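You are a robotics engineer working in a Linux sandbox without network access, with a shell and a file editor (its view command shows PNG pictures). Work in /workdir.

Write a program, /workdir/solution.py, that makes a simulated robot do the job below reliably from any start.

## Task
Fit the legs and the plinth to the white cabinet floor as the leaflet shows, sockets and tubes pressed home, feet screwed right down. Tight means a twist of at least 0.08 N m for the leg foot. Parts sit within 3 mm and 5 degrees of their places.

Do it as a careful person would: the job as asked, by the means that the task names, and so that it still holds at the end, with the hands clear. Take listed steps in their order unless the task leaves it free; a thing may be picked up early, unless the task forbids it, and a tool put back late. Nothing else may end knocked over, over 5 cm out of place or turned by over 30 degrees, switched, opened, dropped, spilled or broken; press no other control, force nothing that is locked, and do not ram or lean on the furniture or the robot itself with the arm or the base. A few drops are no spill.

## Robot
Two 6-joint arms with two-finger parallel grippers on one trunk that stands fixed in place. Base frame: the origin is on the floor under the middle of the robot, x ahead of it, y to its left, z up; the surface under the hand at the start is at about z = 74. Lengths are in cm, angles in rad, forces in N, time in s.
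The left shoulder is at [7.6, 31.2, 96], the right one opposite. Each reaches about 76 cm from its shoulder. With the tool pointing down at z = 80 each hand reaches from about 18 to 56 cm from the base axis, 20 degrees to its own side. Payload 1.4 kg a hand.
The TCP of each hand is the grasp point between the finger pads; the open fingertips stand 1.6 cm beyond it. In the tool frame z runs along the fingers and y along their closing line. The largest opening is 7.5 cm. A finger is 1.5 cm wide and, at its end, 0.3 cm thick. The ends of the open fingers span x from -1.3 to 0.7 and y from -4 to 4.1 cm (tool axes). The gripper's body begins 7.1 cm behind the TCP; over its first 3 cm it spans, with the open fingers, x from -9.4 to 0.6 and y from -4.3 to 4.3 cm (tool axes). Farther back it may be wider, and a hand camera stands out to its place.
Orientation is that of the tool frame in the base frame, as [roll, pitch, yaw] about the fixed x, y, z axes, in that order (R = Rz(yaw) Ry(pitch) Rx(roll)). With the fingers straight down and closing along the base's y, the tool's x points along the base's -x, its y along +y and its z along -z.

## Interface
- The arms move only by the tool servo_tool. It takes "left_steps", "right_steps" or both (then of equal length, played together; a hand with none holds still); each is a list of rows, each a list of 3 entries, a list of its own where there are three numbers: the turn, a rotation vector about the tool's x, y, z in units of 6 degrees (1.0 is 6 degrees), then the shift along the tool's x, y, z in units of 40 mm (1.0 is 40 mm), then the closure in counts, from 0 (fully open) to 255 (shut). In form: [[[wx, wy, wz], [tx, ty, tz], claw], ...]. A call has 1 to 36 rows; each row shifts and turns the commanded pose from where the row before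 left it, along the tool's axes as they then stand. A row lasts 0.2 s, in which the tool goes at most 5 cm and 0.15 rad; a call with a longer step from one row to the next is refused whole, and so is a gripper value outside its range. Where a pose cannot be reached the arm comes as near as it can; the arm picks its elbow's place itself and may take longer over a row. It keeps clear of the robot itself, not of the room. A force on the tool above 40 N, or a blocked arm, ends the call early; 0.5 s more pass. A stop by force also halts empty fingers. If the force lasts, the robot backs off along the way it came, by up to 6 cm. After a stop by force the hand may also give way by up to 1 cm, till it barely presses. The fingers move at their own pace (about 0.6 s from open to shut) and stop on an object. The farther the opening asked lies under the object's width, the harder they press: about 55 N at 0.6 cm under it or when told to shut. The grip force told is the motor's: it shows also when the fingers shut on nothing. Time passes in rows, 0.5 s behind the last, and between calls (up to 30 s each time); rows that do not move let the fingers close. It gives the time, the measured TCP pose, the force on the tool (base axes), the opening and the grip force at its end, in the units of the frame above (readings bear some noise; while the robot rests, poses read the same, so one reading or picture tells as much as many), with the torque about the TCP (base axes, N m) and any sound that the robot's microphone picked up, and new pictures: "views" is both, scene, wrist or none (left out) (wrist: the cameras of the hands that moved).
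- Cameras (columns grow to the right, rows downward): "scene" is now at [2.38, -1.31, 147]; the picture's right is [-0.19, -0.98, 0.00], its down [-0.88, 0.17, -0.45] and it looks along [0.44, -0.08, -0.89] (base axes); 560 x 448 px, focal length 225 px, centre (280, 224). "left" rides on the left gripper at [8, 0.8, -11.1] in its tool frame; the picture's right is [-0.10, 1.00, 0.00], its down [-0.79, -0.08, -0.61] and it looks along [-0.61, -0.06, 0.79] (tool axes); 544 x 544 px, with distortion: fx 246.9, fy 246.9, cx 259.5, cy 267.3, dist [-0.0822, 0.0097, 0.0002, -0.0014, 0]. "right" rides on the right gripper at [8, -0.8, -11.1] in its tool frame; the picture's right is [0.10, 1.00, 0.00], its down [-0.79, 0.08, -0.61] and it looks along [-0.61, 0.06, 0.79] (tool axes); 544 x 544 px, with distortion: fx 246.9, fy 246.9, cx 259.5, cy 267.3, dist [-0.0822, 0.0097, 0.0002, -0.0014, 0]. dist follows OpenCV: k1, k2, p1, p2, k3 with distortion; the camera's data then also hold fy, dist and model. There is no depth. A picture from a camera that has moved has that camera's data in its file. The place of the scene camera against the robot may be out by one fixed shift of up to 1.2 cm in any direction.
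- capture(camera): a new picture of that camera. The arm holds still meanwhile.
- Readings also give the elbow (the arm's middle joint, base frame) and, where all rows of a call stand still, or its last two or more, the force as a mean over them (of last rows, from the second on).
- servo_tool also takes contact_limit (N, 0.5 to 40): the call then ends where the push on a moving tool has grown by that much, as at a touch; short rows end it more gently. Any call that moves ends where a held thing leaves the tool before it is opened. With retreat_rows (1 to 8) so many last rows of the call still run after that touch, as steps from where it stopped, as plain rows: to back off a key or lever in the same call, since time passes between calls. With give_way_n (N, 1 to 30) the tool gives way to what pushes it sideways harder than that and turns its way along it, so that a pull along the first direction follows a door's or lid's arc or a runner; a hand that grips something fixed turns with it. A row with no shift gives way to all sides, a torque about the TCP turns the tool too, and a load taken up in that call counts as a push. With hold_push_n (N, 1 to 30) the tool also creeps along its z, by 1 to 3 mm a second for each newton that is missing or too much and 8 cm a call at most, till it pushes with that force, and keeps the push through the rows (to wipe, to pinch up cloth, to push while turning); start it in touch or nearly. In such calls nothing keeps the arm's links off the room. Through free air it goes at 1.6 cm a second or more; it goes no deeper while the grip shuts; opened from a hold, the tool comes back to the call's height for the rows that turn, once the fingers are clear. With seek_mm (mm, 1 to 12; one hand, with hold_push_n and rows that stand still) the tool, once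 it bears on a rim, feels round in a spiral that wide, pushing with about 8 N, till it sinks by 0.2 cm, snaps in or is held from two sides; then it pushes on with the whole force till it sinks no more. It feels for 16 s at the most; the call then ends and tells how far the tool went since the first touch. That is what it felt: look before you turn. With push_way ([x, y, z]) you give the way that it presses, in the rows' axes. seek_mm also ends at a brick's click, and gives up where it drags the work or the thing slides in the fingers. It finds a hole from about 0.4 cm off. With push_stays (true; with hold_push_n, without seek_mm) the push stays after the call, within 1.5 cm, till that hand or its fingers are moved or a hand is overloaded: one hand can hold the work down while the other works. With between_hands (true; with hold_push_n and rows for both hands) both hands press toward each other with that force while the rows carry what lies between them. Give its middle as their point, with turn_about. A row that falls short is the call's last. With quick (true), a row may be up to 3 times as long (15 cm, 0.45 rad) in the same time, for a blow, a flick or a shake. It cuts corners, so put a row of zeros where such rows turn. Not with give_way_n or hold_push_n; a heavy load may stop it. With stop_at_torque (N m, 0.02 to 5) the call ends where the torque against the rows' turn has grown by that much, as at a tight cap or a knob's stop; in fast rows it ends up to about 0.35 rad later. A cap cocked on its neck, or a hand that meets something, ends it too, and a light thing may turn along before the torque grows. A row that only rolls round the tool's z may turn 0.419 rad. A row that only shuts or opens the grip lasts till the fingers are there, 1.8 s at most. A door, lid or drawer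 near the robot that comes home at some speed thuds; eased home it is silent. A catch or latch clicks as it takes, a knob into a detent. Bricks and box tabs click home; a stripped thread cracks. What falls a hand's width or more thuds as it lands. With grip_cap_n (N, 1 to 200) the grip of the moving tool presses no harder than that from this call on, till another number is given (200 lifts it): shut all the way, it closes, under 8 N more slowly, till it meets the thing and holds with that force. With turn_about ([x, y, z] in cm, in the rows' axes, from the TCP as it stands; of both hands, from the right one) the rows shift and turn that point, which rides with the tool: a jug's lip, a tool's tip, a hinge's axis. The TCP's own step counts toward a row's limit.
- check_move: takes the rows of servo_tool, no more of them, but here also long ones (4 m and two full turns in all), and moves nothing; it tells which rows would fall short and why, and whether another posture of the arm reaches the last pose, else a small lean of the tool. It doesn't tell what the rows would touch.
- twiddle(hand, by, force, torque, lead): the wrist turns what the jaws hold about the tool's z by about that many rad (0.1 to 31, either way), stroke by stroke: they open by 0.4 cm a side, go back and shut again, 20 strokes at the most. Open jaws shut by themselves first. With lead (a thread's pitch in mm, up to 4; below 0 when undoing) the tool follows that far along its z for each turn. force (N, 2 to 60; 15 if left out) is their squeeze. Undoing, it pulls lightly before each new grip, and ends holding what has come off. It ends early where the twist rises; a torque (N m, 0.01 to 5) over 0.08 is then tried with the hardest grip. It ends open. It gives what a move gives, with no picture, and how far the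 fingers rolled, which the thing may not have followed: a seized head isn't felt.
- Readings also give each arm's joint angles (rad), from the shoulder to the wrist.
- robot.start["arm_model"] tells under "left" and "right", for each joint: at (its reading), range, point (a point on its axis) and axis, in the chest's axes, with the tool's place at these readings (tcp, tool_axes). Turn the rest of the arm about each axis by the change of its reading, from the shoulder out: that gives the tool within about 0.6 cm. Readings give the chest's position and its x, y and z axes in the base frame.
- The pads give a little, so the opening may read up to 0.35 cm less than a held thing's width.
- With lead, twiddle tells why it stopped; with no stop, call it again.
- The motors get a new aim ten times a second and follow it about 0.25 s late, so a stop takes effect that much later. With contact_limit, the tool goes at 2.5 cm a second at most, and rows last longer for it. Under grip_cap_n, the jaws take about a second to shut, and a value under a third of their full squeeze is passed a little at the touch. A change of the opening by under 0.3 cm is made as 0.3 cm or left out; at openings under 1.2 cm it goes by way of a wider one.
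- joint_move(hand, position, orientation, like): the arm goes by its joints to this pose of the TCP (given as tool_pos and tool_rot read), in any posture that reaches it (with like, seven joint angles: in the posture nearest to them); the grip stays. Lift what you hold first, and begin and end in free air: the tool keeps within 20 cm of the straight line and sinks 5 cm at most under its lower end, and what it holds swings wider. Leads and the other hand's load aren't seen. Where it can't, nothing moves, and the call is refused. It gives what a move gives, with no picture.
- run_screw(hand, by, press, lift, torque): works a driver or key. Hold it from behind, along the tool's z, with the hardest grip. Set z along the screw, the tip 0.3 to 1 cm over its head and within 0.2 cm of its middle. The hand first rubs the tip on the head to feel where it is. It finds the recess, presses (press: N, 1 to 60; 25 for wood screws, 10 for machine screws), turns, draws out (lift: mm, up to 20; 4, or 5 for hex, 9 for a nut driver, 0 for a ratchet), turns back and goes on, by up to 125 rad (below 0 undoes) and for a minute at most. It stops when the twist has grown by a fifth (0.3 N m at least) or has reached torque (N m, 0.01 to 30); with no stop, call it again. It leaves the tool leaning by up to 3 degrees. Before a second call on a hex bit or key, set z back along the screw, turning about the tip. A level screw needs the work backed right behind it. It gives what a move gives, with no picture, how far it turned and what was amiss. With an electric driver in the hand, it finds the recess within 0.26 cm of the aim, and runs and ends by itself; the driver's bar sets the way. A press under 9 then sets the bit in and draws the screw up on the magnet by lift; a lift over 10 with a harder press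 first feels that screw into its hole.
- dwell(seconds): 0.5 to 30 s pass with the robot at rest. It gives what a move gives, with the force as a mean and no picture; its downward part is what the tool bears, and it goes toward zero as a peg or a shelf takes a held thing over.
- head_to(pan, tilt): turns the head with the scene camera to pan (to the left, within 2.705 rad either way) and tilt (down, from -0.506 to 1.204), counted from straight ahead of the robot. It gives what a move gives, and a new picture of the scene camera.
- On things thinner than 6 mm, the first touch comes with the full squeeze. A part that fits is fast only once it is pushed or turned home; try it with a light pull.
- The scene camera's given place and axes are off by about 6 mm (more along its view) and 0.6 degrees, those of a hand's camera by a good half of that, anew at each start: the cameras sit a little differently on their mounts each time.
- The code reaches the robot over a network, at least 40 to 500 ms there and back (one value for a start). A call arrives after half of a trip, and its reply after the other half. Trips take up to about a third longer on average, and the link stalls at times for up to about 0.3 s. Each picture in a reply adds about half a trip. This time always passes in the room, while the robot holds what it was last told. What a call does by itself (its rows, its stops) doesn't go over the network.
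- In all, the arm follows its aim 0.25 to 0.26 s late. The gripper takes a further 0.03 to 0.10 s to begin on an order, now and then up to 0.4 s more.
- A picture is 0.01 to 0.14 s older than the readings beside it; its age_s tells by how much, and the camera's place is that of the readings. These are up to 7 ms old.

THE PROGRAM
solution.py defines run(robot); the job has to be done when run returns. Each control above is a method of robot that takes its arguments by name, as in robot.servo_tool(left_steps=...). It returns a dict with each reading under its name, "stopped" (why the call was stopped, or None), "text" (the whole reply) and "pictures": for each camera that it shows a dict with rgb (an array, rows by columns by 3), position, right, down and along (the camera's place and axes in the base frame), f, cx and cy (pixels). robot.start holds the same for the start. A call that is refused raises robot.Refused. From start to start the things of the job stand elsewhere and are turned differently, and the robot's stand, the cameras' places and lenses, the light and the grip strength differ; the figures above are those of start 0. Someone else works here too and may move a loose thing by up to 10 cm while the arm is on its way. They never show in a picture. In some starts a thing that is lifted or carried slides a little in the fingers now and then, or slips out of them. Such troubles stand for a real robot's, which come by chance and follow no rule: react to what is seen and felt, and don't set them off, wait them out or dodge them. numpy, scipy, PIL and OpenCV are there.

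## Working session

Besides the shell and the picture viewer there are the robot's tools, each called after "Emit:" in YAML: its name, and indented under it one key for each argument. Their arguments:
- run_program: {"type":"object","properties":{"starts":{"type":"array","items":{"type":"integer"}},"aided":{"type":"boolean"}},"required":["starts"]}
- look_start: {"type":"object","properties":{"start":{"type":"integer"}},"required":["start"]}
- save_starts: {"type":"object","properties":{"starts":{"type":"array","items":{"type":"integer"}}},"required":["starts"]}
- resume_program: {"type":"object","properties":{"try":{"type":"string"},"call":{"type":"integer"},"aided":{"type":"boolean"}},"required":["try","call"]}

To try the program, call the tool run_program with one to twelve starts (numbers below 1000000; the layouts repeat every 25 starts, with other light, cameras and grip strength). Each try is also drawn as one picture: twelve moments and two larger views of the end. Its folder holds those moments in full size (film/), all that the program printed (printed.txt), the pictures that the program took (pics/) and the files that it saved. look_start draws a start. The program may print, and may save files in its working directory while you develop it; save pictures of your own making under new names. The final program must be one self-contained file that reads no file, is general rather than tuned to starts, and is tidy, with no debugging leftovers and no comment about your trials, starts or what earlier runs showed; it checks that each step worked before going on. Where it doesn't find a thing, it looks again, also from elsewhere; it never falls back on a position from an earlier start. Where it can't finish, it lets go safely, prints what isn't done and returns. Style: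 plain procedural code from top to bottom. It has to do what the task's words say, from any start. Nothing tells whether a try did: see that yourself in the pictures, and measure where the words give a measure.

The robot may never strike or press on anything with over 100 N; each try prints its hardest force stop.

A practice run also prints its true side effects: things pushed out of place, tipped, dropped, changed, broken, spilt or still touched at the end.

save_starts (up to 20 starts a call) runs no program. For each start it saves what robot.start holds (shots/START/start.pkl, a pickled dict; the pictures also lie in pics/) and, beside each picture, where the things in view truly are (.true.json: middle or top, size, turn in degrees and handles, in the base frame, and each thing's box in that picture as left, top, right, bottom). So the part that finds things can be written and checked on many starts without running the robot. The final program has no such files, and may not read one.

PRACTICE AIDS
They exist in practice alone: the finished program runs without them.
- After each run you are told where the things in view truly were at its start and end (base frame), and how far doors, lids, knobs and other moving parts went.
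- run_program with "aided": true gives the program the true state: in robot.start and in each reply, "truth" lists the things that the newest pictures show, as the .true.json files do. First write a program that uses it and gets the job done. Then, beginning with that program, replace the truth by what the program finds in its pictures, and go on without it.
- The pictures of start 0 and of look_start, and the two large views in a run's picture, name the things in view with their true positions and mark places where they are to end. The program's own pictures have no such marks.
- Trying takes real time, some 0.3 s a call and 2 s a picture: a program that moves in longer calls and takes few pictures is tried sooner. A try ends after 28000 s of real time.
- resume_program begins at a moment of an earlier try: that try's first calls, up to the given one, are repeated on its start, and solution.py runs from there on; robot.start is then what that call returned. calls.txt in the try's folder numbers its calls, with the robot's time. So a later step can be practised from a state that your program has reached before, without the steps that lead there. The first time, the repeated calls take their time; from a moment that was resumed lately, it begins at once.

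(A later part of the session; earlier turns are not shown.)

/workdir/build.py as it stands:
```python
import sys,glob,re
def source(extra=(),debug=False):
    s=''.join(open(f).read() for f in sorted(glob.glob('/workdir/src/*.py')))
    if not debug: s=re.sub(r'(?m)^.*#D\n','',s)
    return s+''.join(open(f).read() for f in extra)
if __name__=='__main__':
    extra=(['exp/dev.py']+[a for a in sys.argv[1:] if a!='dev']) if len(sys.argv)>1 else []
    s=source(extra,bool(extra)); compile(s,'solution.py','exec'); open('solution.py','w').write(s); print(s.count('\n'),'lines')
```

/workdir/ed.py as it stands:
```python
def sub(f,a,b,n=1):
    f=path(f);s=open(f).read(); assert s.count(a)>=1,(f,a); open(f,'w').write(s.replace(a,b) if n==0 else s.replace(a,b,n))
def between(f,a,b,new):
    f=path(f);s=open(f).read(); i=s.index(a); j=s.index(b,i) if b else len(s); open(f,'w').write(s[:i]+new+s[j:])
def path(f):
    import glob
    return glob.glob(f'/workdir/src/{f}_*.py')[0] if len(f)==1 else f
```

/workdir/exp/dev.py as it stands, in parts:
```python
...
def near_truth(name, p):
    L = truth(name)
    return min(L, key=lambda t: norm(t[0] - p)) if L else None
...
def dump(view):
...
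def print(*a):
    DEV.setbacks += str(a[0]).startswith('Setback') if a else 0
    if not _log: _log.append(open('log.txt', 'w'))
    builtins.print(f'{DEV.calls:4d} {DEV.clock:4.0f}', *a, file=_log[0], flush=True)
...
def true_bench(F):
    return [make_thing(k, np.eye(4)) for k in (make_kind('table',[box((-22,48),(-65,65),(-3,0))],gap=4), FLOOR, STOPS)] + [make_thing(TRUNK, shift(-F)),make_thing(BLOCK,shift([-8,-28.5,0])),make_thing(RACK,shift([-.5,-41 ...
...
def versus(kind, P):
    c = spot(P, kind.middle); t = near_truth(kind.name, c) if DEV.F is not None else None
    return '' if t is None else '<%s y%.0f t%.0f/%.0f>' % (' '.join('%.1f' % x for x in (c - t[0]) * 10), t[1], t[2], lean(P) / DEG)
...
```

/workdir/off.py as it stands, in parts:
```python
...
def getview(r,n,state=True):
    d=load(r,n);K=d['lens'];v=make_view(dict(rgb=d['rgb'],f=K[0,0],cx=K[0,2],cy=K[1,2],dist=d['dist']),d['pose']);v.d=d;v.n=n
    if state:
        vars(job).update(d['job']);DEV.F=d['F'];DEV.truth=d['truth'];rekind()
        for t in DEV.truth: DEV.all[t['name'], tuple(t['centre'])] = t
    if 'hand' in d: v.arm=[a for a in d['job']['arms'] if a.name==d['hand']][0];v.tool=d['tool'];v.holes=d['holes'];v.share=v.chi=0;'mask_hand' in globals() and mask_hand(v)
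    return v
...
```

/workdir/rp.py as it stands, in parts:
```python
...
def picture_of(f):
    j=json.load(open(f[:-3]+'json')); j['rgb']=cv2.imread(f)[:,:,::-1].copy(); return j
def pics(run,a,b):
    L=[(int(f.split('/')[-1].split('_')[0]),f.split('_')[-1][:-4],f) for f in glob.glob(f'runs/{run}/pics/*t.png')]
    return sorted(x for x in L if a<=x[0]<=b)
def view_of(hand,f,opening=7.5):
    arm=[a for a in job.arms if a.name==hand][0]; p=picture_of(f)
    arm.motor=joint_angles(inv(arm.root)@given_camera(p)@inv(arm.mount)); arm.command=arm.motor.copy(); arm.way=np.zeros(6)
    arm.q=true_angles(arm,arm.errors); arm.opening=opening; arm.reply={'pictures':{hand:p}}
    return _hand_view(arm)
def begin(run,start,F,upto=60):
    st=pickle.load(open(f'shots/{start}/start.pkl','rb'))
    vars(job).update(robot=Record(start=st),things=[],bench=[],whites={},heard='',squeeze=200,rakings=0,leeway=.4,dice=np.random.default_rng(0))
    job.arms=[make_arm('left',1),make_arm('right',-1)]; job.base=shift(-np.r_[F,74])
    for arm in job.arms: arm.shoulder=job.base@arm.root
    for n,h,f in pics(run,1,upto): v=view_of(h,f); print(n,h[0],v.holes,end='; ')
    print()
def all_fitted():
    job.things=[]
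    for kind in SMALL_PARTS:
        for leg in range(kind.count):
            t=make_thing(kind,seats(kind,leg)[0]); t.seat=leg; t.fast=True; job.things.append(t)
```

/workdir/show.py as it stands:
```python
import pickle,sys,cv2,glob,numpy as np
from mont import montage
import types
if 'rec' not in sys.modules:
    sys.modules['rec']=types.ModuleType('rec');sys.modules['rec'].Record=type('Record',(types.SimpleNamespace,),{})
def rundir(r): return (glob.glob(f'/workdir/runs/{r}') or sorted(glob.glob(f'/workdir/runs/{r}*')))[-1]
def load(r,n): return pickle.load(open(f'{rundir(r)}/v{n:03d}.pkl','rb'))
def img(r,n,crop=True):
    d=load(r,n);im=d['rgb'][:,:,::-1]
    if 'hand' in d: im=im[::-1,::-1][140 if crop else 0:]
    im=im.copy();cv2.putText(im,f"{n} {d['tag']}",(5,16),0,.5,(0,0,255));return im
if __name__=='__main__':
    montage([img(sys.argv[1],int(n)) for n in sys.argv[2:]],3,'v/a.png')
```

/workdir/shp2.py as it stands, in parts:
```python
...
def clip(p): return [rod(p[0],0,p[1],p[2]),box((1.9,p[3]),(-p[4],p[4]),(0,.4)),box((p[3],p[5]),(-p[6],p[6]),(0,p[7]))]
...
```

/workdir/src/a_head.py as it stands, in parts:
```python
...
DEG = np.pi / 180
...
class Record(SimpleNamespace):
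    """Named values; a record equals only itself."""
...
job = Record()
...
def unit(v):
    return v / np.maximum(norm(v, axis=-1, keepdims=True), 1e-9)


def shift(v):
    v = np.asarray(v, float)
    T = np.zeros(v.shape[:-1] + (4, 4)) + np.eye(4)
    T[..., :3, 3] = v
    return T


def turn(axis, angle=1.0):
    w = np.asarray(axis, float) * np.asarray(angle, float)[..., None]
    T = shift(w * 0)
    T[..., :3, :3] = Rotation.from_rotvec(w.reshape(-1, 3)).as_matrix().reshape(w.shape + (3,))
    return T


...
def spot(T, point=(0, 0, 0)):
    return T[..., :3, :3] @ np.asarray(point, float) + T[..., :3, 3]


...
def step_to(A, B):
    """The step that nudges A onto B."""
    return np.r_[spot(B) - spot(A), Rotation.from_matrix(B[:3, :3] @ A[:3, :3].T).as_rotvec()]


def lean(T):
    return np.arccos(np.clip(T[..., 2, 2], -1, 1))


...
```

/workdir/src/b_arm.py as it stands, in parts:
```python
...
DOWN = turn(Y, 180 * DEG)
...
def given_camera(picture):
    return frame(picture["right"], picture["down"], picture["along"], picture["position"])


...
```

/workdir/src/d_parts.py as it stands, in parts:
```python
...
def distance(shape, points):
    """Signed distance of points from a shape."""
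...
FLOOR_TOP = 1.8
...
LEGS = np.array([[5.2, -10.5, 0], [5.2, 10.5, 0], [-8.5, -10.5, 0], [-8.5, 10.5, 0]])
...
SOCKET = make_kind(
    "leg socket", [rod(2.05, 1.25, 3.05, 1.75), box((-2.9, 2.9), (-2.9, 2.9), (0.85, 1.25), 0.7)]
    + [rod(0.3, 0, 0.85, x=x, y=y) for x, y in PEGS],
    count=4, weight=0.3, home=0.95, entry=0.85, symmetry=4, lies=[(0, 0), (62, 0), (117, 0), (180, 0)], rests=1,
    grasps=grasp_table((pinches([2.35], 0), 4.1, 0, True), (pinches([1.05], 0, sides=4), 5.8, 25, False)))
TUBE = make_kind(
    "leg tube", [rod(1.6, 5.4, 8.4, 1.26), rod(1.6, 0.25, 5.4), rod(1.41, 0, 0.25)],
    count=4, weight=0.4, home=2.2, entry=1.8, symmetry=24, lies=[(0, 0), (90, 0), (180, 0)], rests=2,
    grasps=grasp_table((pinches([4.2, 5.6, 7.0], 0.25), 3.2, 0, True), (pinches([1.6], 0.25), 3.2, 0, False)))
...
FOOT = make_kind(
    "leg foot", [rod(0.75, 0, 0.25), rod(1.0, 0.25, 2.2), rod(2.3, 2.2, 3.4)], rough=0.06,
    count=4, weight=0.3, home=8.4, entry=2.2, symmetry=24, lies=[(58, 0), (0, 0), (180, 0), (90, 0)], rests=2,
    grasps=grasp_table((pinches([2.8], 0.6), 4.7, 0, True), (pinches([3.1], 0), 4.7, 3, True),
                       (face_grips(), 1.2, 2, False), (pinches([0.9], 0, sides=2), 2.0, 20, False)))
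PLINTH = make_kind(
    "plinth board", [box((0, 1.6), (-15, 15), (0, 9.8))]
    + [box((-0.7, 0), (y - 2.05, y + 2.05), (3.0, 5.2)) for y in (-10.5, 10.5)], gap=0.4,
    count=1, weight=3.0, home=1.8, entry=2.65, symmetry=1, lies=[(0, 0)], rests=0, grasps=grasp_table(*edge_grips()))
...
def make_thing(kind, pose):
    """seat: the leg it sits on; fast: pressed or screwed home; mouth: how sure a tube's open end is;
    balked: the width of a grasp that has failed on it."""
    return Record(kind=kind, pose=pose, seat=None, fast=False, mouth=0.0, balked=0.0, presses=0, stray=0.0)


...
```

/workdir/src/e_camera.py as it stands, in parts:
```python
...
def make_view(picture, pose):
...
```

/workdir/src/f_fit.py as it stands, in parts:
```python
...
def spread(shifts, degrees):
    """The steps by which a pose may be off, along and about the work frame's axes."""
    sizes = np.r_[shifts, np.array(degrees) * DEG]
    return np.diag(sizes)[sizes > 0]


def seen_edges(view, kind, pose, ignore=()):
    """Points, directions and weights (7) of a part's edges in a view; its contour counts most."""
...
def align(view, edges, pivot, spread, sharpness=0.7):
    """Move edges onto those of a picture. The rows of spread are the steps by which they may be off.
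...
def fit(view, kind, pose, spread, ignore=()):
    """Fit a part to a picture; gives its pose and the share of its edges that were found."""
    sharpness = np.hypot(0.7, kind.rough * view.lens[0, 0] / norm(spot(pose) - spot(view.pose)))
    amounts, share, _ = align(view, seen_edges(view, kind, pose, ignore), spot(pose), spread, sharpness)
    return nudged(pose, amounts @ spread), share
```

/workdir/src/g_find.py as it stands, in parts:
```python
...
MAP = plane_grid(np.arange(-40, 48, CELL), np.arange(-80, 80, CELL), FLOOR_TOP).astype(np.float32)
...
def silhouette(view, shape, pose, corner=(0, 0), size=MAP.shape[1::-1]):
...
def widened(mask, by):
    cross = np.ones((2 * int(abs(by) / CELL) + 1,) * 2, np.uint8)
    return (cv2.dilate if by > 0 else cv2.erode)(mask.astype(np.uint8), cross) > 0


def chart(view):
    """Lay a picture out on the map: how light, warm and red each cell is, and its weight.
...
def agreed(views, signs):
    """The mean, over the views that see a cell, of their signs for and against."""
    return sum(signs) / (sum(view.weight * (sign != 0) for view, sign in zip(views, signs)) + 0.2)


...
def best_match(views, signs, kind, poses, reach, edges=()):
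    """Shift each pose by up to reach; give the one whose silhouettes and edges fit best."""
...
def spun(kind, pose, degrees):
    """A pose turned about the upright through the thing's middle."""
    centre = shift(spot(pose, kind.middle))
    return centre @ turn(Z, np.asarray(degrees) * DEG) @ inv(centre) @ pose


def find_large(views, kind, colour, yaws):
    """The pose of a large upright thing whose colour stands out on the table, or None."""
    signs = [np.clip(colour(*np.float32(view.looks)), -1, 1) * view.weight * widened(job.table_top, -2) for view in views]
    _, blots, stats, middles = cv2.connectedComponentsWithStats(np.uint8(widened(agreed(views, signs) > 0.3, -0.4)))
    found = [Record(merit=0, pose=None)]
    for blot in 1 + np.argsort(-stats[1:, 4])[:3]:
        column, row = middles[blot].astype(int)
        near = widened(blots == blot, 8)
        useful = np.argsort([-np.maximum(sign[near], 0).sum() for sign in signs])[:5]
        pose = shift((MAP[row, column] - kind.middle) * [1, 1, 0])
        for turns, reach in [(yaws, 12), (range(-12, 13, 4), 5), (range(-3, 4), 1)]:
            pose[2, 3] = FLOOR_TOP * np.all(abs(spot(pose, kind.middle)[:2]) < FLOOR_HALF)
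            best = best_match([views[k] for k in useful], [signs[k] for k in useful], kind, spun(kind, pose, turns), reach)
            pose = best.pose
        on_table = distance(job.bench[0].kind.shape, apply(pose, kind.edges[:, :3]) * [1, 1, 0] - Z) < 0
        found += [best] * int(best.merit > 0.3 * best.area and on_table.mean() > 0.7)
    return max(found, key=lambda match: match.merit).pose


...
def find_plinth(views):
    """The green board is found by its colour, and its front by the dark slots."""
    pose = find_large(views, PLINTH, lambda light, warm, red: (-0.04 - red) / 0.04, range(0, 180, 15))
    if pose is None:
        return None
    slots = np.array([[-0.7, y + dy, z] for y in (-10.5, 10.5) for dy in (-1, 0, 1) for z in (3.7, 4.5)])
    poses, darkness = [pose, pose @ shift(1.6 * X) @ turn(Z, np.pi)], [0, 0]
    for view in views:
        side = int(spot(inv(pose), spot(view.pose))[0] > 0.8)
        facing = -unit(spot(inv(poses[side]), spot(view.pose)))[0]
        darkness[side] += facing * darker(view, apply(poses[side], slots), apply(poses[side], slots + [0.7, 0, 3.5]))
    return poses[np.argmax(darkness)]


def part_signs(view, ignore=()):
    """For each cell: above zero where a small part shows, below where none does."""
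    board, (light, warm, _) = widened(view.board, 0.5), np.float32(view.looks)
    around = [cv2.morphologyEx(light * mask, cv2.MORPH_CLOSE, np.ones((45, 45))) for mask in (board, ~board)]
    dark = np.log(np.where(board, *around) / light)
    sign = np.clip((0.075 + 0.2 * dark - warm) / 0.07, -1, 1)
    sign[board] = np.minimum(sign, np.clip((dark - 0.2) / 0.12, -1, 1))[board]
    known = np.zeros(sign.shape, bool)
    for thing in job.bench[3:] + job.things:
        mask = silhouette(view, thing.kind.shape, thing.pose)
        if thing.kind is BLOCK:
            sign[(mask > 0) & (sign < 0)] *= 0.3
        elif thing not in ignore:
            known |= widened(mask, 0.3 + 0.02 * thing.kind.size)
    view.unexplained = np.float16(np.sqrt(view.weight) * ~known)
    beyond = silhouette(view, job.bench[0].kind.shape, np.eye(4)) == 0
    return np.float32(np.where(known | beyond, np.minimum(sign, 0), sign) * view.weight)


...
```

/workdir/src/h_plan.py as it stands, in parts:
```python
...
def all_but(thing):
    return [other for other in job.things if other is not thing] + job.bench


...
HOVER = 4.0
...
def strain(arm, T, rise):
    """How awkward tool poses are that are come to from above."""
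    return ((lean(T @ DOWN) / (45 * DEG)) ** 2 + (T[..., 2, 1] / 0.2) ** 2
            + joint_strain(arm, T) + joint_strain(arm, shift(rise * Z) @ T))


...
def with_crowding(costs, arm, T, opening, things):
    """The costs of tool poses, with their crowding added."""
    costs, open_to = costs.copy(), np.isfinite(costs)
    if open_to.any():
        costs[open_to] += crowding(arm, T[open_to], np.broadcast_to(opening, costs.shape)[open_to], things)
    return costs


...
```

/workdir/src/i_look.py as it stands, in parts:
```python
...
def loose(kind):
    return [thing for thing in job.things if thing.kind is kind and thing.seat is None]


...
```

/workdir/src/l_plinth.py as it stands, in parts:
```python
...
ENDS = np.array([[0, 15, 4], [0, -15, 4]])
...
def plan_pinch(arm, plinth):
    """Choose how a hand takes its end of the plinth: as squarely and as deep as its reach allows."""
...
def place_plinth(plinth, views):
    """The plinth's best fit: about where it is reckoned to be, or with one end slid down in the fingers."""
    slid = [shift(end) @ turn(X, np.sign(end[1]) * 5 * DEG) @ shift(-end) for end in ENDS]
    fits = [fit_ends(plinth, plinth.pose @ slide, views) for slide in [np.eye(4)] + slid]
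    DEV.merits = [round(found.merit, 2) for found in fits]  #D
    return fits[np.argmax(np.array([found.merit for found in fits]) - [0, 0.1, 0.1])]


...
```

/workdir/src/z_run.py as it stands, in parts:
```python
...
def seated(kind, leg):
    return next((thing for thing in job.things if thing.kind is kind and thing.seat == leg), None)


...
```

```bash
cd /workdir && cat > leanstat.py <<'EOF'
exec(open('off.py').read())
from multiprocessing import Pool
def lean_of(view,leg):
    parts=[t for t in job.things if t.seat==leg and t.kind in (SOCKET,TUBE,FOOT)]
    edges=np.vstack([seen_edges(view,p.kind,p.pose,[p]) for p in parts])
    S=spread([0.1,0.1,0.05],[2,2,0])
    am,share,info=align(view,edges,LEGS[leg]+FLOOR_TOP*Z,S,0.9)
    cov=np.linalg.inv(info)
    return np.cross((am@S)[3:],94*Z)[:2],share,np.sqrt(np.diag(cov)[3:])[::-1]*2*DEG*94,edges[:,6].sum(),(am@S)[:3]*10
def one(run):
    out=[]
    ns=sorted(int(f[-7:-4]) for f in glob.glob(f'runs/{run}/v*.pkl'))
    for n in ns[-28:]:
        try: v=getview(run,n)
        except Exception as e: continue
        if not v.arm or v.arm.load: continue
        for leg in range(4):
            f=seated(FOOT,leg)
            if not(f and f.fast): continue
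            d=norm(spot(v.pose)-LEGS[leg]-7*Z)
            if d>34: continue
            l,share,sd,w,sh=lean_of(v,leg)
            if w<15: continue
            t=near_truth('foot',LEGS[leg]+10*Z);s=near_truth('socket',LEGS[leg]+2*Z)
            if t is None or norm((t[0]-LEGS[leg])[:2])>1.5: continue
            tr=(t[0]-LEGS[leg])[:2]*10
            out.append((run,n,leg,d,w,share,*l,*sd,*tr,t[2],unit(spot(v.pose)-LEGS[leg]-7*Z)[2]))
    return out
if __name__=='__main__':
    runs=[d.split('/')[-1] for p in ('050*','051*','052*','042*') for d in sorted(glob.glob('runs/'+p))]
    R=sum(Pool(6).map(one,runs),[]);pickle.dump(R,open('/tmp/R.pkl','wb'));print(len(R))
    for r in R:
        if abs(r[10])+abs(r[11])>2.5 or np.hypot(r[6],r[7])>1.5: print(r[0],r[1],r[2],' '.join('%.2f'%x for x in r[3:]))
EOF
time python3 leanstat.py | tail -60
```

```text
732
050_start130 131 3 18.98 43.78 0.79 -1.40 -1.21 0.35 0.76 0.00 0.00 0.00 0.15
050_start132 228 1 20.21 20.06 0.35 -2.29 4.14 0.56 0.65 0.00 0.00 0.00 0.50
050_start136 138 3 26.05 20.87 0.78 1.53 -0.66 0.73 0.75 -1.00 0.00 0.00 0.25
050_start136 152 3 25.52 18.12 0.79 1.65 -0.81 0.80 0.88 -1.00 0.00 0.00 0.25
050_start136 154 3 24.03 25.35 0.74 1.59 -0.75 0.79 0.76 -1.00 0.00 0.00 0.10
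050_start136 162 3 24.75 22.87 0.79 1.84 -0.18 0.61 0.63 0.00 0.00 0.00 0.22
050_start137 123 2 27.65 50.02 0.78 0.27 -1.95 0.26 0.23 0.00 -1.00 1.00 0.97
050_start137 124 2 30.07 52.28 0.75 0.52 -1.87 0.24 0.35 0.00 -1.00 1.00 0.91
050_start139 149 3 19.71 46.10 0.73 -0.92 -1.56 0.27 0.56 0.00 0.00 0.00 0.27
050_start139 158 0 17.96 37.55 0.80 0.33 1.63 0.25 0.60 -1.00 0.00 0.00 0.30
050_start139 163 3 24.64 21.08 0.84 -1.50 1.15 0.66 0.72 0.00 0.00 0.00 0.20
050_start141 187 3 17.49 46.95 0.77 -0.95 -1.16 0.23 0.59 0.00 1.00 0.00 0.13
050_start141 188 0 22.66 38.82 0.78 -2.24 0.67 0.49 0.58 -3.00 1.00 2.00 0.24
050_start141 190 0 22.42 24.03 0.83 -2.13 1.28 0.63 0.81 -3.00 1.00 2.00 0.01
050_start141 192 0 26.37 32.54 0.78 -2.79 0.36 0.41 0.45 -3.00 1.00 2.00 0.51
050_start141 194 0 18.95 20.07 0.77 -2.35 1.15 0.35 0.40 -3.00 1.00 2.00 0.69
050_start141 195 0 23.70 17.49 0.80 -2.24 0.97 0.52 0.60 -3.00 1.00 2.00 0.62
050_start141 198 0 22.14 36.44 0.80 -2.71 0.20 0.48 0.62 -3.00 1.00 2.00 0.26
050_start141 200 0 21.12 22.37 0.81 -2.29 0.86 0.61 0.83 -3.00 1.00 2.00 0.01
050_start141 202 0 24.94 30.87 0.77 -2.58 0.35 0.40 0.43 -3.00 1.00 2.00 0.52
050_start141 204 0 21.10 20.85 0.70 -1.40 0.08 0.44 0.65 -3.00 1.00 2.00 0.62
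050_start141 206 0 17.61 42.12 0.80 -2.94 0.57 0.21 0.52 -3.00 1.00 2.00 0.29
050_start141 208 0 17.09 36.86 0.75 -2.48 1.62 0.26 0.71 -3.00 1.00 2.00 0.13
050_start141 210 0 16.85 29.93 0.77 -2.47 1.60 0.29 0.71 -3.00 1.00 2.00 0.04
050_start141 212 0 17.77 41.98 0.76 -2.98 -0.06 0.24 0.53 -3.00 1.00 2.00 0.30
050_start141 213 0 28.92 39.83 0.79 -2.85 1.13 0.50 0.47 -3.00 1.00 2.00 0.70
050_start144 176 2 17.43 45.28 0.82 0.45 1.82 0.21 0.50 -1.00 0.00 0.00 0.30
050_start144 189 1 17.62 40.34 0.70 -0.57 -1.57 0.25 0.71 -1.00 0.00 0.00 0.24
042_start100 132 3 26.13 20.76 0.71 2.34 0.22 0.72 0.73 0.00 -1.00 0.00 0.19
042_start100 134 1 18.62 30.84 0.81 -1.41 -0.96 0.32 0.80 -1.00 0.00 0.00 0.08
042_start100 135 2 22.03 22.23 0.68 -1.87 0.06 0.71 0.84 0.00 -1.00 0.00 0.04
042_start100 136 1 18.45 26.15 0.80 -1.81 -0.50 0.35 0.73 -1.00 0.00 0.00 -0.00
042_start100 138 3 25.60 25.38 0.72 -3.51 -0.15 0.68 0.63 0.00 -1.00 0.00 0.20
042_start108 144 0 20.18 37.47 0.81 0.16 -1.50 0.31 0.61 -1.00 -1.00 0.00 0.41
042_start217 130 1 19.63 38.32 0.81 0.92 -1.34 0.37 0.61 -1.00 0.00 0.00 0.21
042_start217 130 3 18.50 45.78 0.78 -1.22 -1.30 0.29 0.63 -1.00 0.00 0.00 0.22
042_start217 143 2 22.92 25.30 0.72 -1.72 -0.00 0.66 0.67 -1.00 -1.00 0.00 -0.02
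042_start271 155 3 19.65 40.67 0.71 -1.05 -1.40 0.40 0.78 0.00 1.00 0.00 0.14
042_start275 143 1 21.24 40.75 0.78 1.12 -2.08 0.39 0.56 0.00 0.00 0.00 0.25
042_start275 143 3 19.37 47.75 0.71 -1.24 -2.54 0.27 0.55 0.00 0.00 0.00 0.27
042_start275 144 0 22.04 40.21 0.78 0.97 1.26 0.43 0.55 0.00 0.00 0.00 0.25
042_start275 145 3 18.65 40.44 0.61 -0.93 -1.21 0.31 0.67 0.00 0.00 0.00 -0.01
042_start275 153 1 18.44 30.98 0.75 -0.73 -1.40 0.33 0.82 0.00 0.00 0.00 0.07
042_start275 153 3 24.58 25.27 0.73 1.23 -0.94 0.83 0.79 0.00 0.00 0.00 0.05
042_start275 156 2 22.92 22.29 0.70 -1.73 0.64 0.71 0.84 0.00 0.00 0.00 -0.02
042_start275 157 1 18.98 41.48 0.73 -0.79 -1.89 0.28 0.59 0.00 0.00 0.00 0.27
042_start275 157 3 25.29 21.99 0.71 -3.78 0.16 0.69 0.69 0.00 0.00 0.00 0.20
real	0m25.184s
user	0m46.733s
sys	0m1.341s
```

```bash
cd /workdir && python3 - <<'EOF'
import pickle,numpy as np
R=pickle.load(open('/tmp/R.pkl','rb'))
A=np.array([r[3:] for r in R if not(r[0]=='050_start141' and r[2]==0) and not (r[0]=='050_start137' and r[2]==2)])
d,w,share,lx,ly,sx,sy,tx,ty,tilt,el=A.T
for lo,hi in[(-1,.3),(.3,.5),(.5,.7),(.7,.85),(.85,1)]:
    m=(el>lo)&(el<=hi)&(share>.5); e=np.hypot(lx,ly)[m]
    print(lo,hi,m.sum(),np.percentile(e,[50,90,99,100]).round(2),'share',np.percentile(share[(el>lo)&(el<=hi)],[1,10,50]).round(2),'sd',np.median(np.hypot(sx,sy)[m]).round(2))
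EOF
cat > /tmp/q.py <<'EOF'
exec(open('off.py').read())
v=getview('050_start141',213)
Fs=[(49.5,-14),(44.5,1),(49.5,-4),(44.5,-14),(54.5,-14),(39.5,-14),(39.5,1),(39.5,-19),(49.5,1)]
all_things=list(job.things)
for withplinth in (1,0):
  job.things=[t for t in all_things if withplinth or t.kind is not PLINTH]
  for F in Fs:
    job.base=shift(-np.r_[F,74])
    for arm in job.arms: arm.shoulder=job.base@arm.root; arm.shunned=[]
    job.bench[3].pose=shift(-np.r_[F,74])
    s=''
    for leg in range(4):
        thing=seated(SOCKET,leg)
        around, slant = (a.ravel() * DEG for a in np.meshgrid(np.arange(0, 360, 10), np.arange(-50, 51, 5)))
        tips = np.c_[np.clip(-5 * slant, -0.6, 0.5), 0 * slant, 0 * slant + 1.55]
        poses = shift(spot(thing.pose, 1.25 * Z)) @ turn(Z, around) @ turn(Y, slant) @ DOWN @ shift(-tips)
        costs = np.array([with_crowding(strain(arm, poses, HOVER) + 4*slant**2, arm, poses, 4.7, all_but(thing)) for arm in job.arms])
        a,b=np.unravel_index(costs.argmin(),costs.shape)
        s+=' | %5.1f %s %4.0f %3.0f'%(costs.min(),'LR'[a],around[b]/DEG,slant[b]/DEG)
    print(withplinth,F,s)
print([(t.kind.name,t.seat) for t in all_things if t.kind is PLINTH])
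EOF
python3 /tmp/q.py
```

```text
-1 0.3 323 [0.8  1.47 2.36 3.78] share [0.67 0.71 0.78] sd 0.82
0.3 0.5 120 [0.54 1.04 1.44 1.51] share [0.69 0.75 0.8 ] sd 0.68
0.5 0.7 126 [0.48 0.93 1.19 1.24] share [0.64 0.73 0.79] sd 0.59
0.7 0.85 75 [0.4  0.9  1.31 1.32] share [0.59 0.68 0.76] sd 0.5
0.85 1 67 [0.41 0.77 1.1  1.12] share [0.58 0.66 0.76] sd 0.37
1 (49.5, -14)  |   9.7 R  130  35 |  14.3 R  140  35 |   4.9 R   80  30 |   4.8 R  300  30
1 (44.5, 1)  |   8.4 R  140  30 |   8.6 L  220  30 |   4.9 L  210  30 |   4.9 L  280  30
1 (49.5, -4)  |   9.0 R  140  30 |   8.5 L  220  30 |   5.0 L   60  30 |   4.8 R  300  30
1 (44.5, -14)  |   9.4 R  130  35 |   8.6 R  140  30 |   4.9 R   80  30 |   4.8 R  140  30
1 (54.5, -14)  |  10.0 R  130  35 |   inf L    0 -50 |   5.0 R   90  30 |   4.8 R  290  30
1 (39.5, -14)  |   9.1 R  130  35 |   8.5 L  220  30 |   4.9 R   60  30 |   4.8 R  300  30
1 (39.5, 1)  |   8.4 R  140  30 |   8.5 L  220  30 |   4.9 L   50  30 |   4.8 R  310  30
1 (39.5, -19)  |   9.8 R  130  35 |   8.6 R  140  30 |   4.9 R   70  30 |   4.8 R  290  30
1 (49.5, 1)  |   8.5 R  140  30 |   8.7 L  220  30 |   4.9 L   60  30 |   5.1 L   90  30
0 (49.5, -14)  |   6.6 R  120  30 |  12.5 R  140  35 |   4.9 R   80  30 |   4.8 R  300  30
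0 (44.5, 1)  |   6.6 R  130  30 |   6.7 L  230  30 |   4.9 L  210  30 |   4.9 L  280  30
0 (49.5, -4)  |   6.6 R  130  30 |   6.7 L  230  30 |   5.0 L   60  30 |   4.8 R  300  30
0 (44.5, -14)  |   6.6 R  120  30 |   6.7 R  140  30 |   4.9 R   80  30 |   4.8 R  140  30
0 (54.5, -14)  |   6.7 R  120  30 |   inf L    0 -50 |   5.0 R   90  30 |   4.8 R  290  30
0 (39.5, -14)  |   6.6 R  120  30 |   6.7 R  130  30 |   4.9 R   60  30 |   4.8 R  300  30
0 (39.5, 1)  |   6.6 R  130  30 |   6.7 L  230  30 |   4.9 L   50  30 |   4.8 R  310  30
0 (39.5, -19)  |   6.6 R  120  30 |   6.7 R  130  30 |   4.9 R   70  30 |   4.8 R  290  30
0 (49.5, 1)  |   6.8 R  140  30 |   6.7 L  230  30 |   4.9 L   60  30 |   5.1 L   90  30
[('plinth board', None)]
```

```bash
cd /workdir && cat > /tmp/q.py <<'EOF'
exec(open('off.py').read())
v=getview('050_start141',213)
Fs=[(49.5,-14),(44.5,1),(54.5,-14),(39.5,-14),(39.5,1),(39.5,-19)]
pl=loose(PLINTH)[0]
import io,contextlib
def leaning(x0,deg):
    h=shift(1.6*X*(deg>0)); return shift([x0,0,FLOOR_TOP])@h@turn(Y,deg*DEG)@inv(h)
for F in Fs:
    job.base=shift(-np.r_[F,74])
    for arm in job.arms: arm.shoulder=job.base@arm.root; arm.shunned=[]
    job.bench[3].pose=shift(-np.r_[F,74])
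    for x0,deg in [(-2,0),(-3,-19),(-2,-25),(-1,-37),(-1,14),(-2,20),(-3,26),(9.75,-13)]:
        pl.pose=leaning(x0,deg); s=io.StringIO()
        with contextlib.redirect_stdout(s):
            for arm in job.arms:
                try: plan_pinch(arm,pl)
                except Setback: print('  INF')
        print(F,x0,deg,s.getvalue().replace('\n',''))
EOF
python3 /tmp/q.py; ls shots | tr '\n' ' '
```

```text
(49.5, -14) -2 0   fork left 10 60 1.9 cost 2.9  fork right 20 60 1.5 cost 4.5
(49.5, -14) -3 -19   fork left 10 60 1.9 cost 3.7  fork right 20 55 1.5 cost 7.0
(49.5, -14) -2 -25   fork left 10 60 1.9 cost 4.2  fork right 22 50 1.1 cost 8.4
(49.5, -14) -1 -37   fork left 5 65 1.9 cost 5.5  fork right 25 45 1.1 cost 96.0
(49.5, -14) -1 14   fork left 10 60 1.9 cost 3.3  fork right 20 60 1.5 cost 4.8
(49.5, -14) -2 20   fork left 10 60 1.9 cost 3.6  fork right 20 65 1.5 cost 5.4
(49.5, -14) -3 26   fork left 10 60 1.9 cost 4.1  fork right 22 65 1.5 cost 6.3
(49.5, -14) 9.75 -13   fork left 10 60 1.9 cost 3.4  fork right 18 65 1.5 cost 5.4
(44.5, 1) -2 0   fork left 5 45 1.9 cost 2.0  fork right 5 50 1.9 cost 2.2
(44.5, 1) -3 -19   fork left 2 55 1.9 cost 3.1  fork right 2 55 1.9 cost 3.1
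(44.5, 1) -2 -25   fork left 2 55 1.9 cost 3.6  fork right 2 55 1.9 cost 3.6
(44.5, 1) -1 -37   fork left 2 55 1.9 cost 4.8  fork right 2 55 1.9 cost 5.0
(44.5, 1) -1 14   fork left 5 50 1.9 cost 2.6  fork right 5 50 1.9 cost 2.7
(44.5, 1) -2 20   fork left 7 50 1.9 cost 3.1  fork right 7 50 1.9 cost 3.1
(44.5, 1) -3 26   fork left 10 55 1.9 cost 3.8  fork right 7 55 1.9 cost 3.8
(44.5, 1) 9.75 -13   fork left 2 55 1.9 cost 2.7  fork right 2 55 1.9 cost 2.8
(54.5, -14) -2 0   fork left 12 70 1.9 cost 4.1  fork right 30 60 1.1 cost 7.5
(54.5, -14) -3 -19   fork left 18 65 1.5 cost 5.2  fork right 32 55 1.1 cost 104.4
(54.5, -14) -2 -25   fork left 15 65 1.9 cost 6.1  INF
(54.5, -14) -1 -37   fork left 20 60 1.5 cost 10.4  INF
(54.5, -14) -1 14   fork left 12 70 1.9 cost 4.5  fork right 25 65 1.5 cost 7.1
(54.5, -14) -2 20   fork left 12 70 1.9 cost 4.8  fork right 25 65 1.5 cost 7.5
(54.5, -14) -3 26   fork left 12 70 1.9 cost 5.2  fork right 25 70 1.5 cost 8.4
(54.5, -14) 9.75 -13   fork left 18 65 1.5 cost 4.9  fork right 25 65 1.1 cost 8.3
(39.5, -14) -2 0   fork left 0 40 1.9 cost 1.7  fork right 7 45 1.9 cost 2.3
(39.5, -14) -3 -19   fork left 0 50 1.9 cost 2.9  fork right 7 50 1.5 cost 3.8
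(39.5, -14) -2 -25   fork left 0 50 1.9 cost 3.4  fork right 7 55 1.9 cost 4.3
(39.5, -14) -1 -37   fork left 0 50 1.9 cost 4.7  fork right 7 50 1.5 cost 5.6
(39.5, -14) -1 14   fork left 2 50 1.9 cost 2.6  fork right 12 50 1.9 cost 3.3
(39.5, -14) -2 20   fork left 2 50 1.9 cost 3.0  fork right 18 55 1.5 cost 4.4
(39.5, -14) -3 26   fork left 5 50 1.9 cost 3.5  fork right 20 60 1.5 cost 5.4
(39.5, -14) 9.75 -13   fork left 0 50 1.9 cost 2.5  fork right 7 50 1.5 cost 3.3
(39.5, 1) -2 0   fork left 0 40 1.9 cost 1.7  fork right 0 40 1.9 cost 1.7
(39.5, 1) -3 -19   fork left 0 50 1.9 cost 2.9  fork right 0 50 1.9 cost 2.9
(39.5, 1) -2 -25   fork left 0 50 1.9 cost 3.4  fork right 0 50 1.9 cost 3.4
(39.5, 1) -1 -37   fork left 0 50 1.9 cost 4.7  fork right 0 50 1.9 cost 4.7
(39.5, 1) -1 14   fork left 2 50 1.9 cost 2.6  fork right 2 50 1.9 cost 2.6
(39.5, 1) -2 20   fork left 5 50 1.9 cost 3.0  fork right 2 50 1.9 cost 3.0
(39.5, 1) -3 26   fork left 7 50 1.9 cost 3.6  fork right 5 50 1.9 cost 3.5
(39.5, 1) 9.75 -13   fork left 0 50 1.9 cost 2.5  fork right 0 50 1.9 cost 2.5
(39.5, -19) -2 0   fork left 0 45 1.9 cost 1.8  fork right 12 40 1.5 cost 3.1
(39.5, -19) -3 -19   fork left 0 50 1.9 cost 2.9  fork right 15 50 1.5 cost 5.2
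(39.5, -19) -2 -25   fork left 0 50 1.9 cost 3.4  fork right 18 50 1.1 cost 6.4
(39.5, -19) -1 -37   fork left 0 50 1.9 cost 4.7  fork right 15 45 1.1 cost 7.7
(39.5, -19) -1 14   fork left 2 50 1.9 cost 2.6  fork right 20 50 1.5 cost 4.4
(39.5, -19) -2 20   fork left 2 50 1.9 cost 3.0  fork right 25 50 1.5 cost 6.1
(39.5, -19) -3 26   fork left 5 50 1.9 cost 3.5  fork right 28 60 1.1 cost 7.4
(39.5, -19) 9.75 -13   fork left 0 50 1.9 cost 2.5  fork right 15 55 1.5 cost 4.4
0 1 10 11 12 13 132 133 14 15 16 17 18 19 2 20 200 201 202 203 204 205 206 207 208 209 21 210 211 212 213 214 215 216 217 218 219 22 220 221 222 223 224 225 226 227 228 229 23 230 231 232 233 234 235 236 237 238 239 24 240 241 242 243 244 245 246 247 248 249 250 251 252 253 254 255 256 257 258 259 260 261 262 263 264 265 266 267 268 269 270 271 272 273 274 275 276 277 278 279 3 4 5 6 7 8 9 
```

Emit:
save_starts:
  starts: [159,150,157]

```text
shots/159: start.pkl, pics/000_scene.true.json, pics/000_right.true.json, pics/000_left.true.json
shots/150: start.pkl, pics/000_scene.true.json, pics/000_right.true.json, pics/000_left.true.json
shots/157: start.pkl, pics/000_scene.true.json, pics/000_right.true.json, pics/000_left.true.json
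```

```bash
cd /workdir && cat > t159.py <<'EOF'
exec(open('rp.py').read())
run='053_start159';F=np.array([39.5,-14,74])
begin(run,159,F[:2],upto=40)
job.bench=true_bench(F);job.table_top=distance(job.bench[0].kind.shape,MAP*[1,1,0])<=0
all_fitted()
groups=[];cur=None
for f in sorted(glob.glob(f'runs/{run}/pics/*.png'),key=lambda f:int(f.split('/')[-1].split('_')[0])):
    n=int(f.split('/')[-1].split('_')[0]);h=f.split('_')[-1][:-4]
    if n<645: continue
    if h=='scene':
        p=picture_of(f);cur=[chart(make_view(p,job.base@given_camera(p)))];groups.append(cur)
    else:
        v=chart(view_of(h,f));cur.append(v)
for g in groups:
    for v in g: v.arm=Record(name=v.arm.name,side=v.arm.side) if v.arm else None
pickle.dump((groups,job.whites),open('/tmp/g159.pkl','wb'))
for g in groups: print(len(g),find_plinth(g))
g=groups[0]
signs=[np.clip((-0.04-np.float32(v.looks)[2])/0.04,-1,1)*v.weight for v in g]
ims=[np.uint8(127+127*np.clip(s,-1,1))[120:290,280:520][::-1,::-1] for s in signs+[agreed(g,signs)]]
cv2.imwrite('v/a.png',cv2.resize(np.hstack(ims),None,fx=1.3,fy=1.3))
EOF
time python3 t159.py
```

```text
8 l 16; 10 l 16; 11 l 11; 13 l 12; 18 r 14; 19 r 13; 21 r 9; 23 r 12; 29 r 7; 31 r 0; 34 r 0; 36 r 0; 40 l 0; 
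4 None
4 None
3 None
4 None
4 None
4 None
4 None
4 None
4 None
real	0m12.648s
user	0m15.716s
sys	0m0.477s
```

View /workdir/v/a.png

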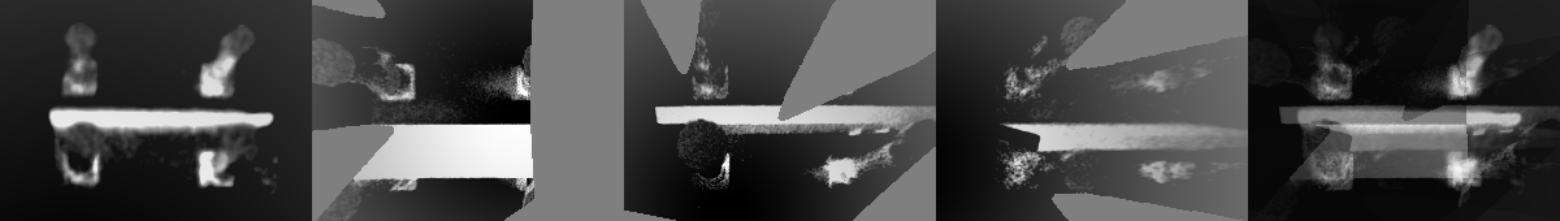

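```bash
cd /workdir && cp -r src src_bak19 && cat > /tmp/p.py <<'EOF'
from ed import *
sub('g','''def find_large(views, kind, colour, yaws):
    """The pose of a large upright thing whose colour stands out on the table, or None."""
    signs = [np.clip(colour(*np.float32(view.looks)), -1, 1) * view.weight * widened(job.table_top, -2) for view in views]
''','''def colour_signs(views, colour):
    return [np.clip(colour(*np.float32(view.looks)), -1, 1) * view.weight * widened(job.table_top, -2) for view in views]


def green(light, warm, red):
    return (-0.04 - red) / 0.04


def find_large(views, kind, colour, yaws):
    """The pose of a large upright thing whose colour stands out on the table, or None."""
    signs = colour_signs(views, colour)
''')
sub('g','''PLINTH, lambda light, warm, red: (-0.04 - red) / 0.04, range(0, 180, 15))''','''PLINTH, green, range(0, 180, 15))''')
sub('g','''def part_signs(view, ignore=()):''','''def find_tipped_plinth(views):
    """The plinth's pose if it has tipped against the legs, else None."""
    signs, degrees = colour_signs(views, green), np.arange(-40, 41, 4)
    for view, sign in zip(views, signs):
        for thing in job.things:
            sign[silhouette(view, thing.kind.shape, thing.pose) > 0] = 0
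    edges = shift(np.outer(degrees > 0, PLINTH.high[0] * X))
    tipped = edges @ turn(Y, degrees * DEG) @ inv(edges)
    best = best_match(views, signs, PLINTH, np.concatenate([shift([x, 0, FLOOR_TOP]) @ tipped for x in (-2, 10)]), 3)
    for turns in (range(-9, 10, 3), range(-2, 3)):
        best = best_match(views, signs, PLINTH, spun(PLINTH, best.pose, turns), 1)
        tipped = best.pose @ turn(Y, np.arange(-4, 5) * DEG)
        best = best_match(views, signs, PLINTH, tipped, 1)
    print('  tipped', spot(best.pose), step_to(np.eye(4), best.pose)[3:] / DEG, f'{best.merit:.0f}/{best.area:.0f}', versus(PLINTH, best.pose))  #D
    return best.pose if best.merit > 0.4 * best.area and lean(best.pose) > 8 * DEG else None


def part_signs(view, ignore=()):''')
EOF
PYTHONPATH=/workdir python3 /tmp/p.py; cat > /tmp/q.py <<'EOF'
exec(open('rp.py').read())
F=np.array([39.5,-14,74])
job.bench=true_bench(F);job.table_top=distance(job.bench[0].kind.shape,MAP*[1,1,0])<=0
all_fitted();job.arms=[]
groups,job.whites=pickle.load(open('/tmp/g159.pkl','rb'))
for g in groups:
    t=time.time();p=find_tipped_plinth(g);print(len(g),None if p is None else spot(p,PLINTH.middle)+F,round(time.time()-t,1))
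EOF
python3 /tmp/q.py
```

```text
  tipped [-2.6 -0.2  1.8] [  0. -21.   0.] 241/339 
4 [ 35.56 -14.2   80.54] 0.4
  tipped [-2.6  -0.78  1.8 ] [  0.17 -19.     0.99] 117/207 
4 [ 35.73 -14.8   80.58] 0.4
  tipped [-2.   0.2  1.8] [  0. -23.   0.] 36/98 
3 None 0.3
  tipped [-1.2 -1.8  1.8] [  0. -29.   0.] 38/139 
4 None 0.4
  tipped [-2.2  -0.77  1.8 ] [  0.19 -22.     0.99] 74/177 
4 [ 35.88 -14.8   80.51] 0.4
  tipped [-1.2 -0.2  1.8] [  0. -28.   0.] 114/158 
4 [ 36.4  -14.2   80.34] 0.4
  tipped [-1.    0.16  1.8 ] [ -0.26 -30.    -0.98] 50/139 
4 None 0.4
  tipped [-1.   0.   1.8] [  0. -30.   0.] 61/201 
4 None 0.4
  tipped [-2.  -1.2  1.8] [  0. -23.   0.] 68/116 
4 [ 36.   -15.2   80.49] 0.4
```

```bash
cd /workdir && cat > /tmp/q.py <<'EOF'
exec(open('rp.py').read())
run='053_start159';F=np.array([39.5,-14,74])
import io,contextlib
begin(run,159,F[:2],upto=28)
job.bench=true_bench(F);job.table_top=distance(job.bench[0].kind.shape,MAP*[1,1,0])<=0
all_fitted()
for n,h,f in pics(run,430,632):
    if n>600 or n%3==0: v=view_of(h,f)
ends=[view_of(h,f,3.5) for n,h,f in pics(run,636,637)]
groups=[]
for f in sorted(glob.glob(f'runs/{run}/pics/*.png'),key=lambda f:int(f.split('/')[-1].split('_')[0])):
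    n=int(f.split('/')[-1].split('_')[0]);h=f.split('_')[-1][:-4]
    if n<645: continue
    if h=='scene':
        p=picture_of(f);cur=[chart(make_view(p,job.base@given_camera(p)))];groups.append(cur)
    else:
        v=chart(view_of(h,f));cur.append(v)
for g in groups+[ends]:
    for v in g: v.arm=Record(name=v.arm.name,side=v.arm.side) if v.arm else None
pickle.dump((groups,ends,job.whites),open('/tmp/g159.pkl','wb'))
print([[round(v.share,2) for v in g[1:]] for g in groups])
EOF
python3 /tmp/q.py; cat > /tmp/q.py <<'EOF'
exec(open('rp.py').read())
F=np.array([39.5,-14,74])
job.bench=true_bench(F);job.table_top=distance(job.bench[0].kind.shape,MAP*[1,1,0])<=0
all_fitted();job.arms=[]
groups,ends,job.whites=pickle.load(open('/tmp/g159.pkl','rb'))
def show(p): return '%s %s'%(spot(p).round(1),(step_to(np.eye(4),p)[3:]/DEG).round(0))
for g in groups:
    p=find_tipped_plinth(g)
    if p is None: continue
    for v in g[1:]:
        q,s=fit(v,PLINTH,p,spread([0.5,0.7,0.1],[0,4,2]));print('      ',show(q),round(s,2))
    pl=make_thing(PLINTH,p);f=place_plinth(pl,ends);print('   ENDS',show(f.pose),round(f.share,2))
EOF
python3 /tmp/q.py
```

```text
8 l 16; 10 l 16; 11 l 11; 13 l 12; 18 r 14; 19 r 13; 21 r 9; 23 r 12; 
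[[np.float64(0.71), np.float64(0.81), np.float64(0.78)], [np.float64(0.73), np.float64(0.81), np.float64(0.79)], [np.float64(0.82), np.float64(0.85)], [np.float64(0.78), np.float64(0.8), np.float64(0.77)], [np.float64(0.76), np.float64(0.79), np.float64(0.84)], [np.float64(0.83), np.float64(0.86), np.float64(0.83)], [np.float64(0.75), np.float64(0.78), np.float64(0.8)], [np.float64(0.83), np.float64(0.69), np.float64(0.73)], [np.float64(0.86), np.float64(0.78), np.float64(0.77)]]
  tipped [-2.4 -0.2  1.8] [  0. -22.   0.] 239/335 
       [-2.8 -0.2  1.7] [  0. -20.   0.] 0.86
       [-2.5 -0.1  1.6] [  0. -21.   0.] 0.69
       [-2.7 -0.2  1.7] [  0. -20.   0.] 0.79
   ENDS [-2.7 -0.1  1.7] [ -0. -20.   1.] 0.66
  tipped [-2.6  -0.38  1.8 ] [  0.17 -20.     0.99] 117/204 
       [-2.7 -0.1  1.8] [  0. -20.   1.] 0.72
       [-2.8 -0.2  1.7] [  0. -20.   0.] 0.75
       [-2.6 -0.2  1.8] [  0. -21.   0.] 0.82
   ENDS [-2.7 -0.   1.7] [  0. -20.   1.] 0.65
  tipped [-1.8  0.   1.8] [  0. -24.   0.] 29/97 
  tipped [-1.2  -1.83  1.8 ] [ -0.26 -30.    -0.98] 42/144 
  tipped [-2.2  -0.77  1.8 ] [  0.2  -23.     0.99] 73/176 
       [-2.5  0.1  1.8] [  0. -22.   0.] 0.58
       [-2.3 -0.2  1.7] [  0. -21.   1.] 0.63
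       [-2.5 -0.1  1.8] [  0. -21.   1.] 0.66
   ENDS [-2.7 -0.1  1.7] [ -0. -20.   1.] 0.66
  tipped [-1.4 -0.2  1.8] [  0. -28.   0.] 115/159 
       [-1.1 -0.5  1.5] [  0. -28.   0.] 0.73
       [-0.7  0.1  1.8] [  0. -32.   1.] 0.51
       [-2.2 -0.1  1.8] [  1. -21.   2.] 0.53
   ENDS [-2.7 -0.1  1.7] [ -0. -20.   1.] 0.66
  tipped [-1.    0.16  1.8 ] [ -0.26 -30.    -0.98] 50/139 
  tipped [-1.   0.   1.8] [  0. -30.   0.] 62/201 
  tipped [-2.  -1.2  1.8] [  0. -23.   0.] 68/115 
       [-1.9 -1.   1.8] [ -0. -24.  -1.] 0.52
       [-2.8 -1.1  1.8] [ -0. -21.  -0.] 0.74
       [-2.7 -0.   1.7] [  0. -21.   0.] 0.51
   ENDS [-2.7 -0.1  1.7] [ -0. -20.   1.] 0.67
```

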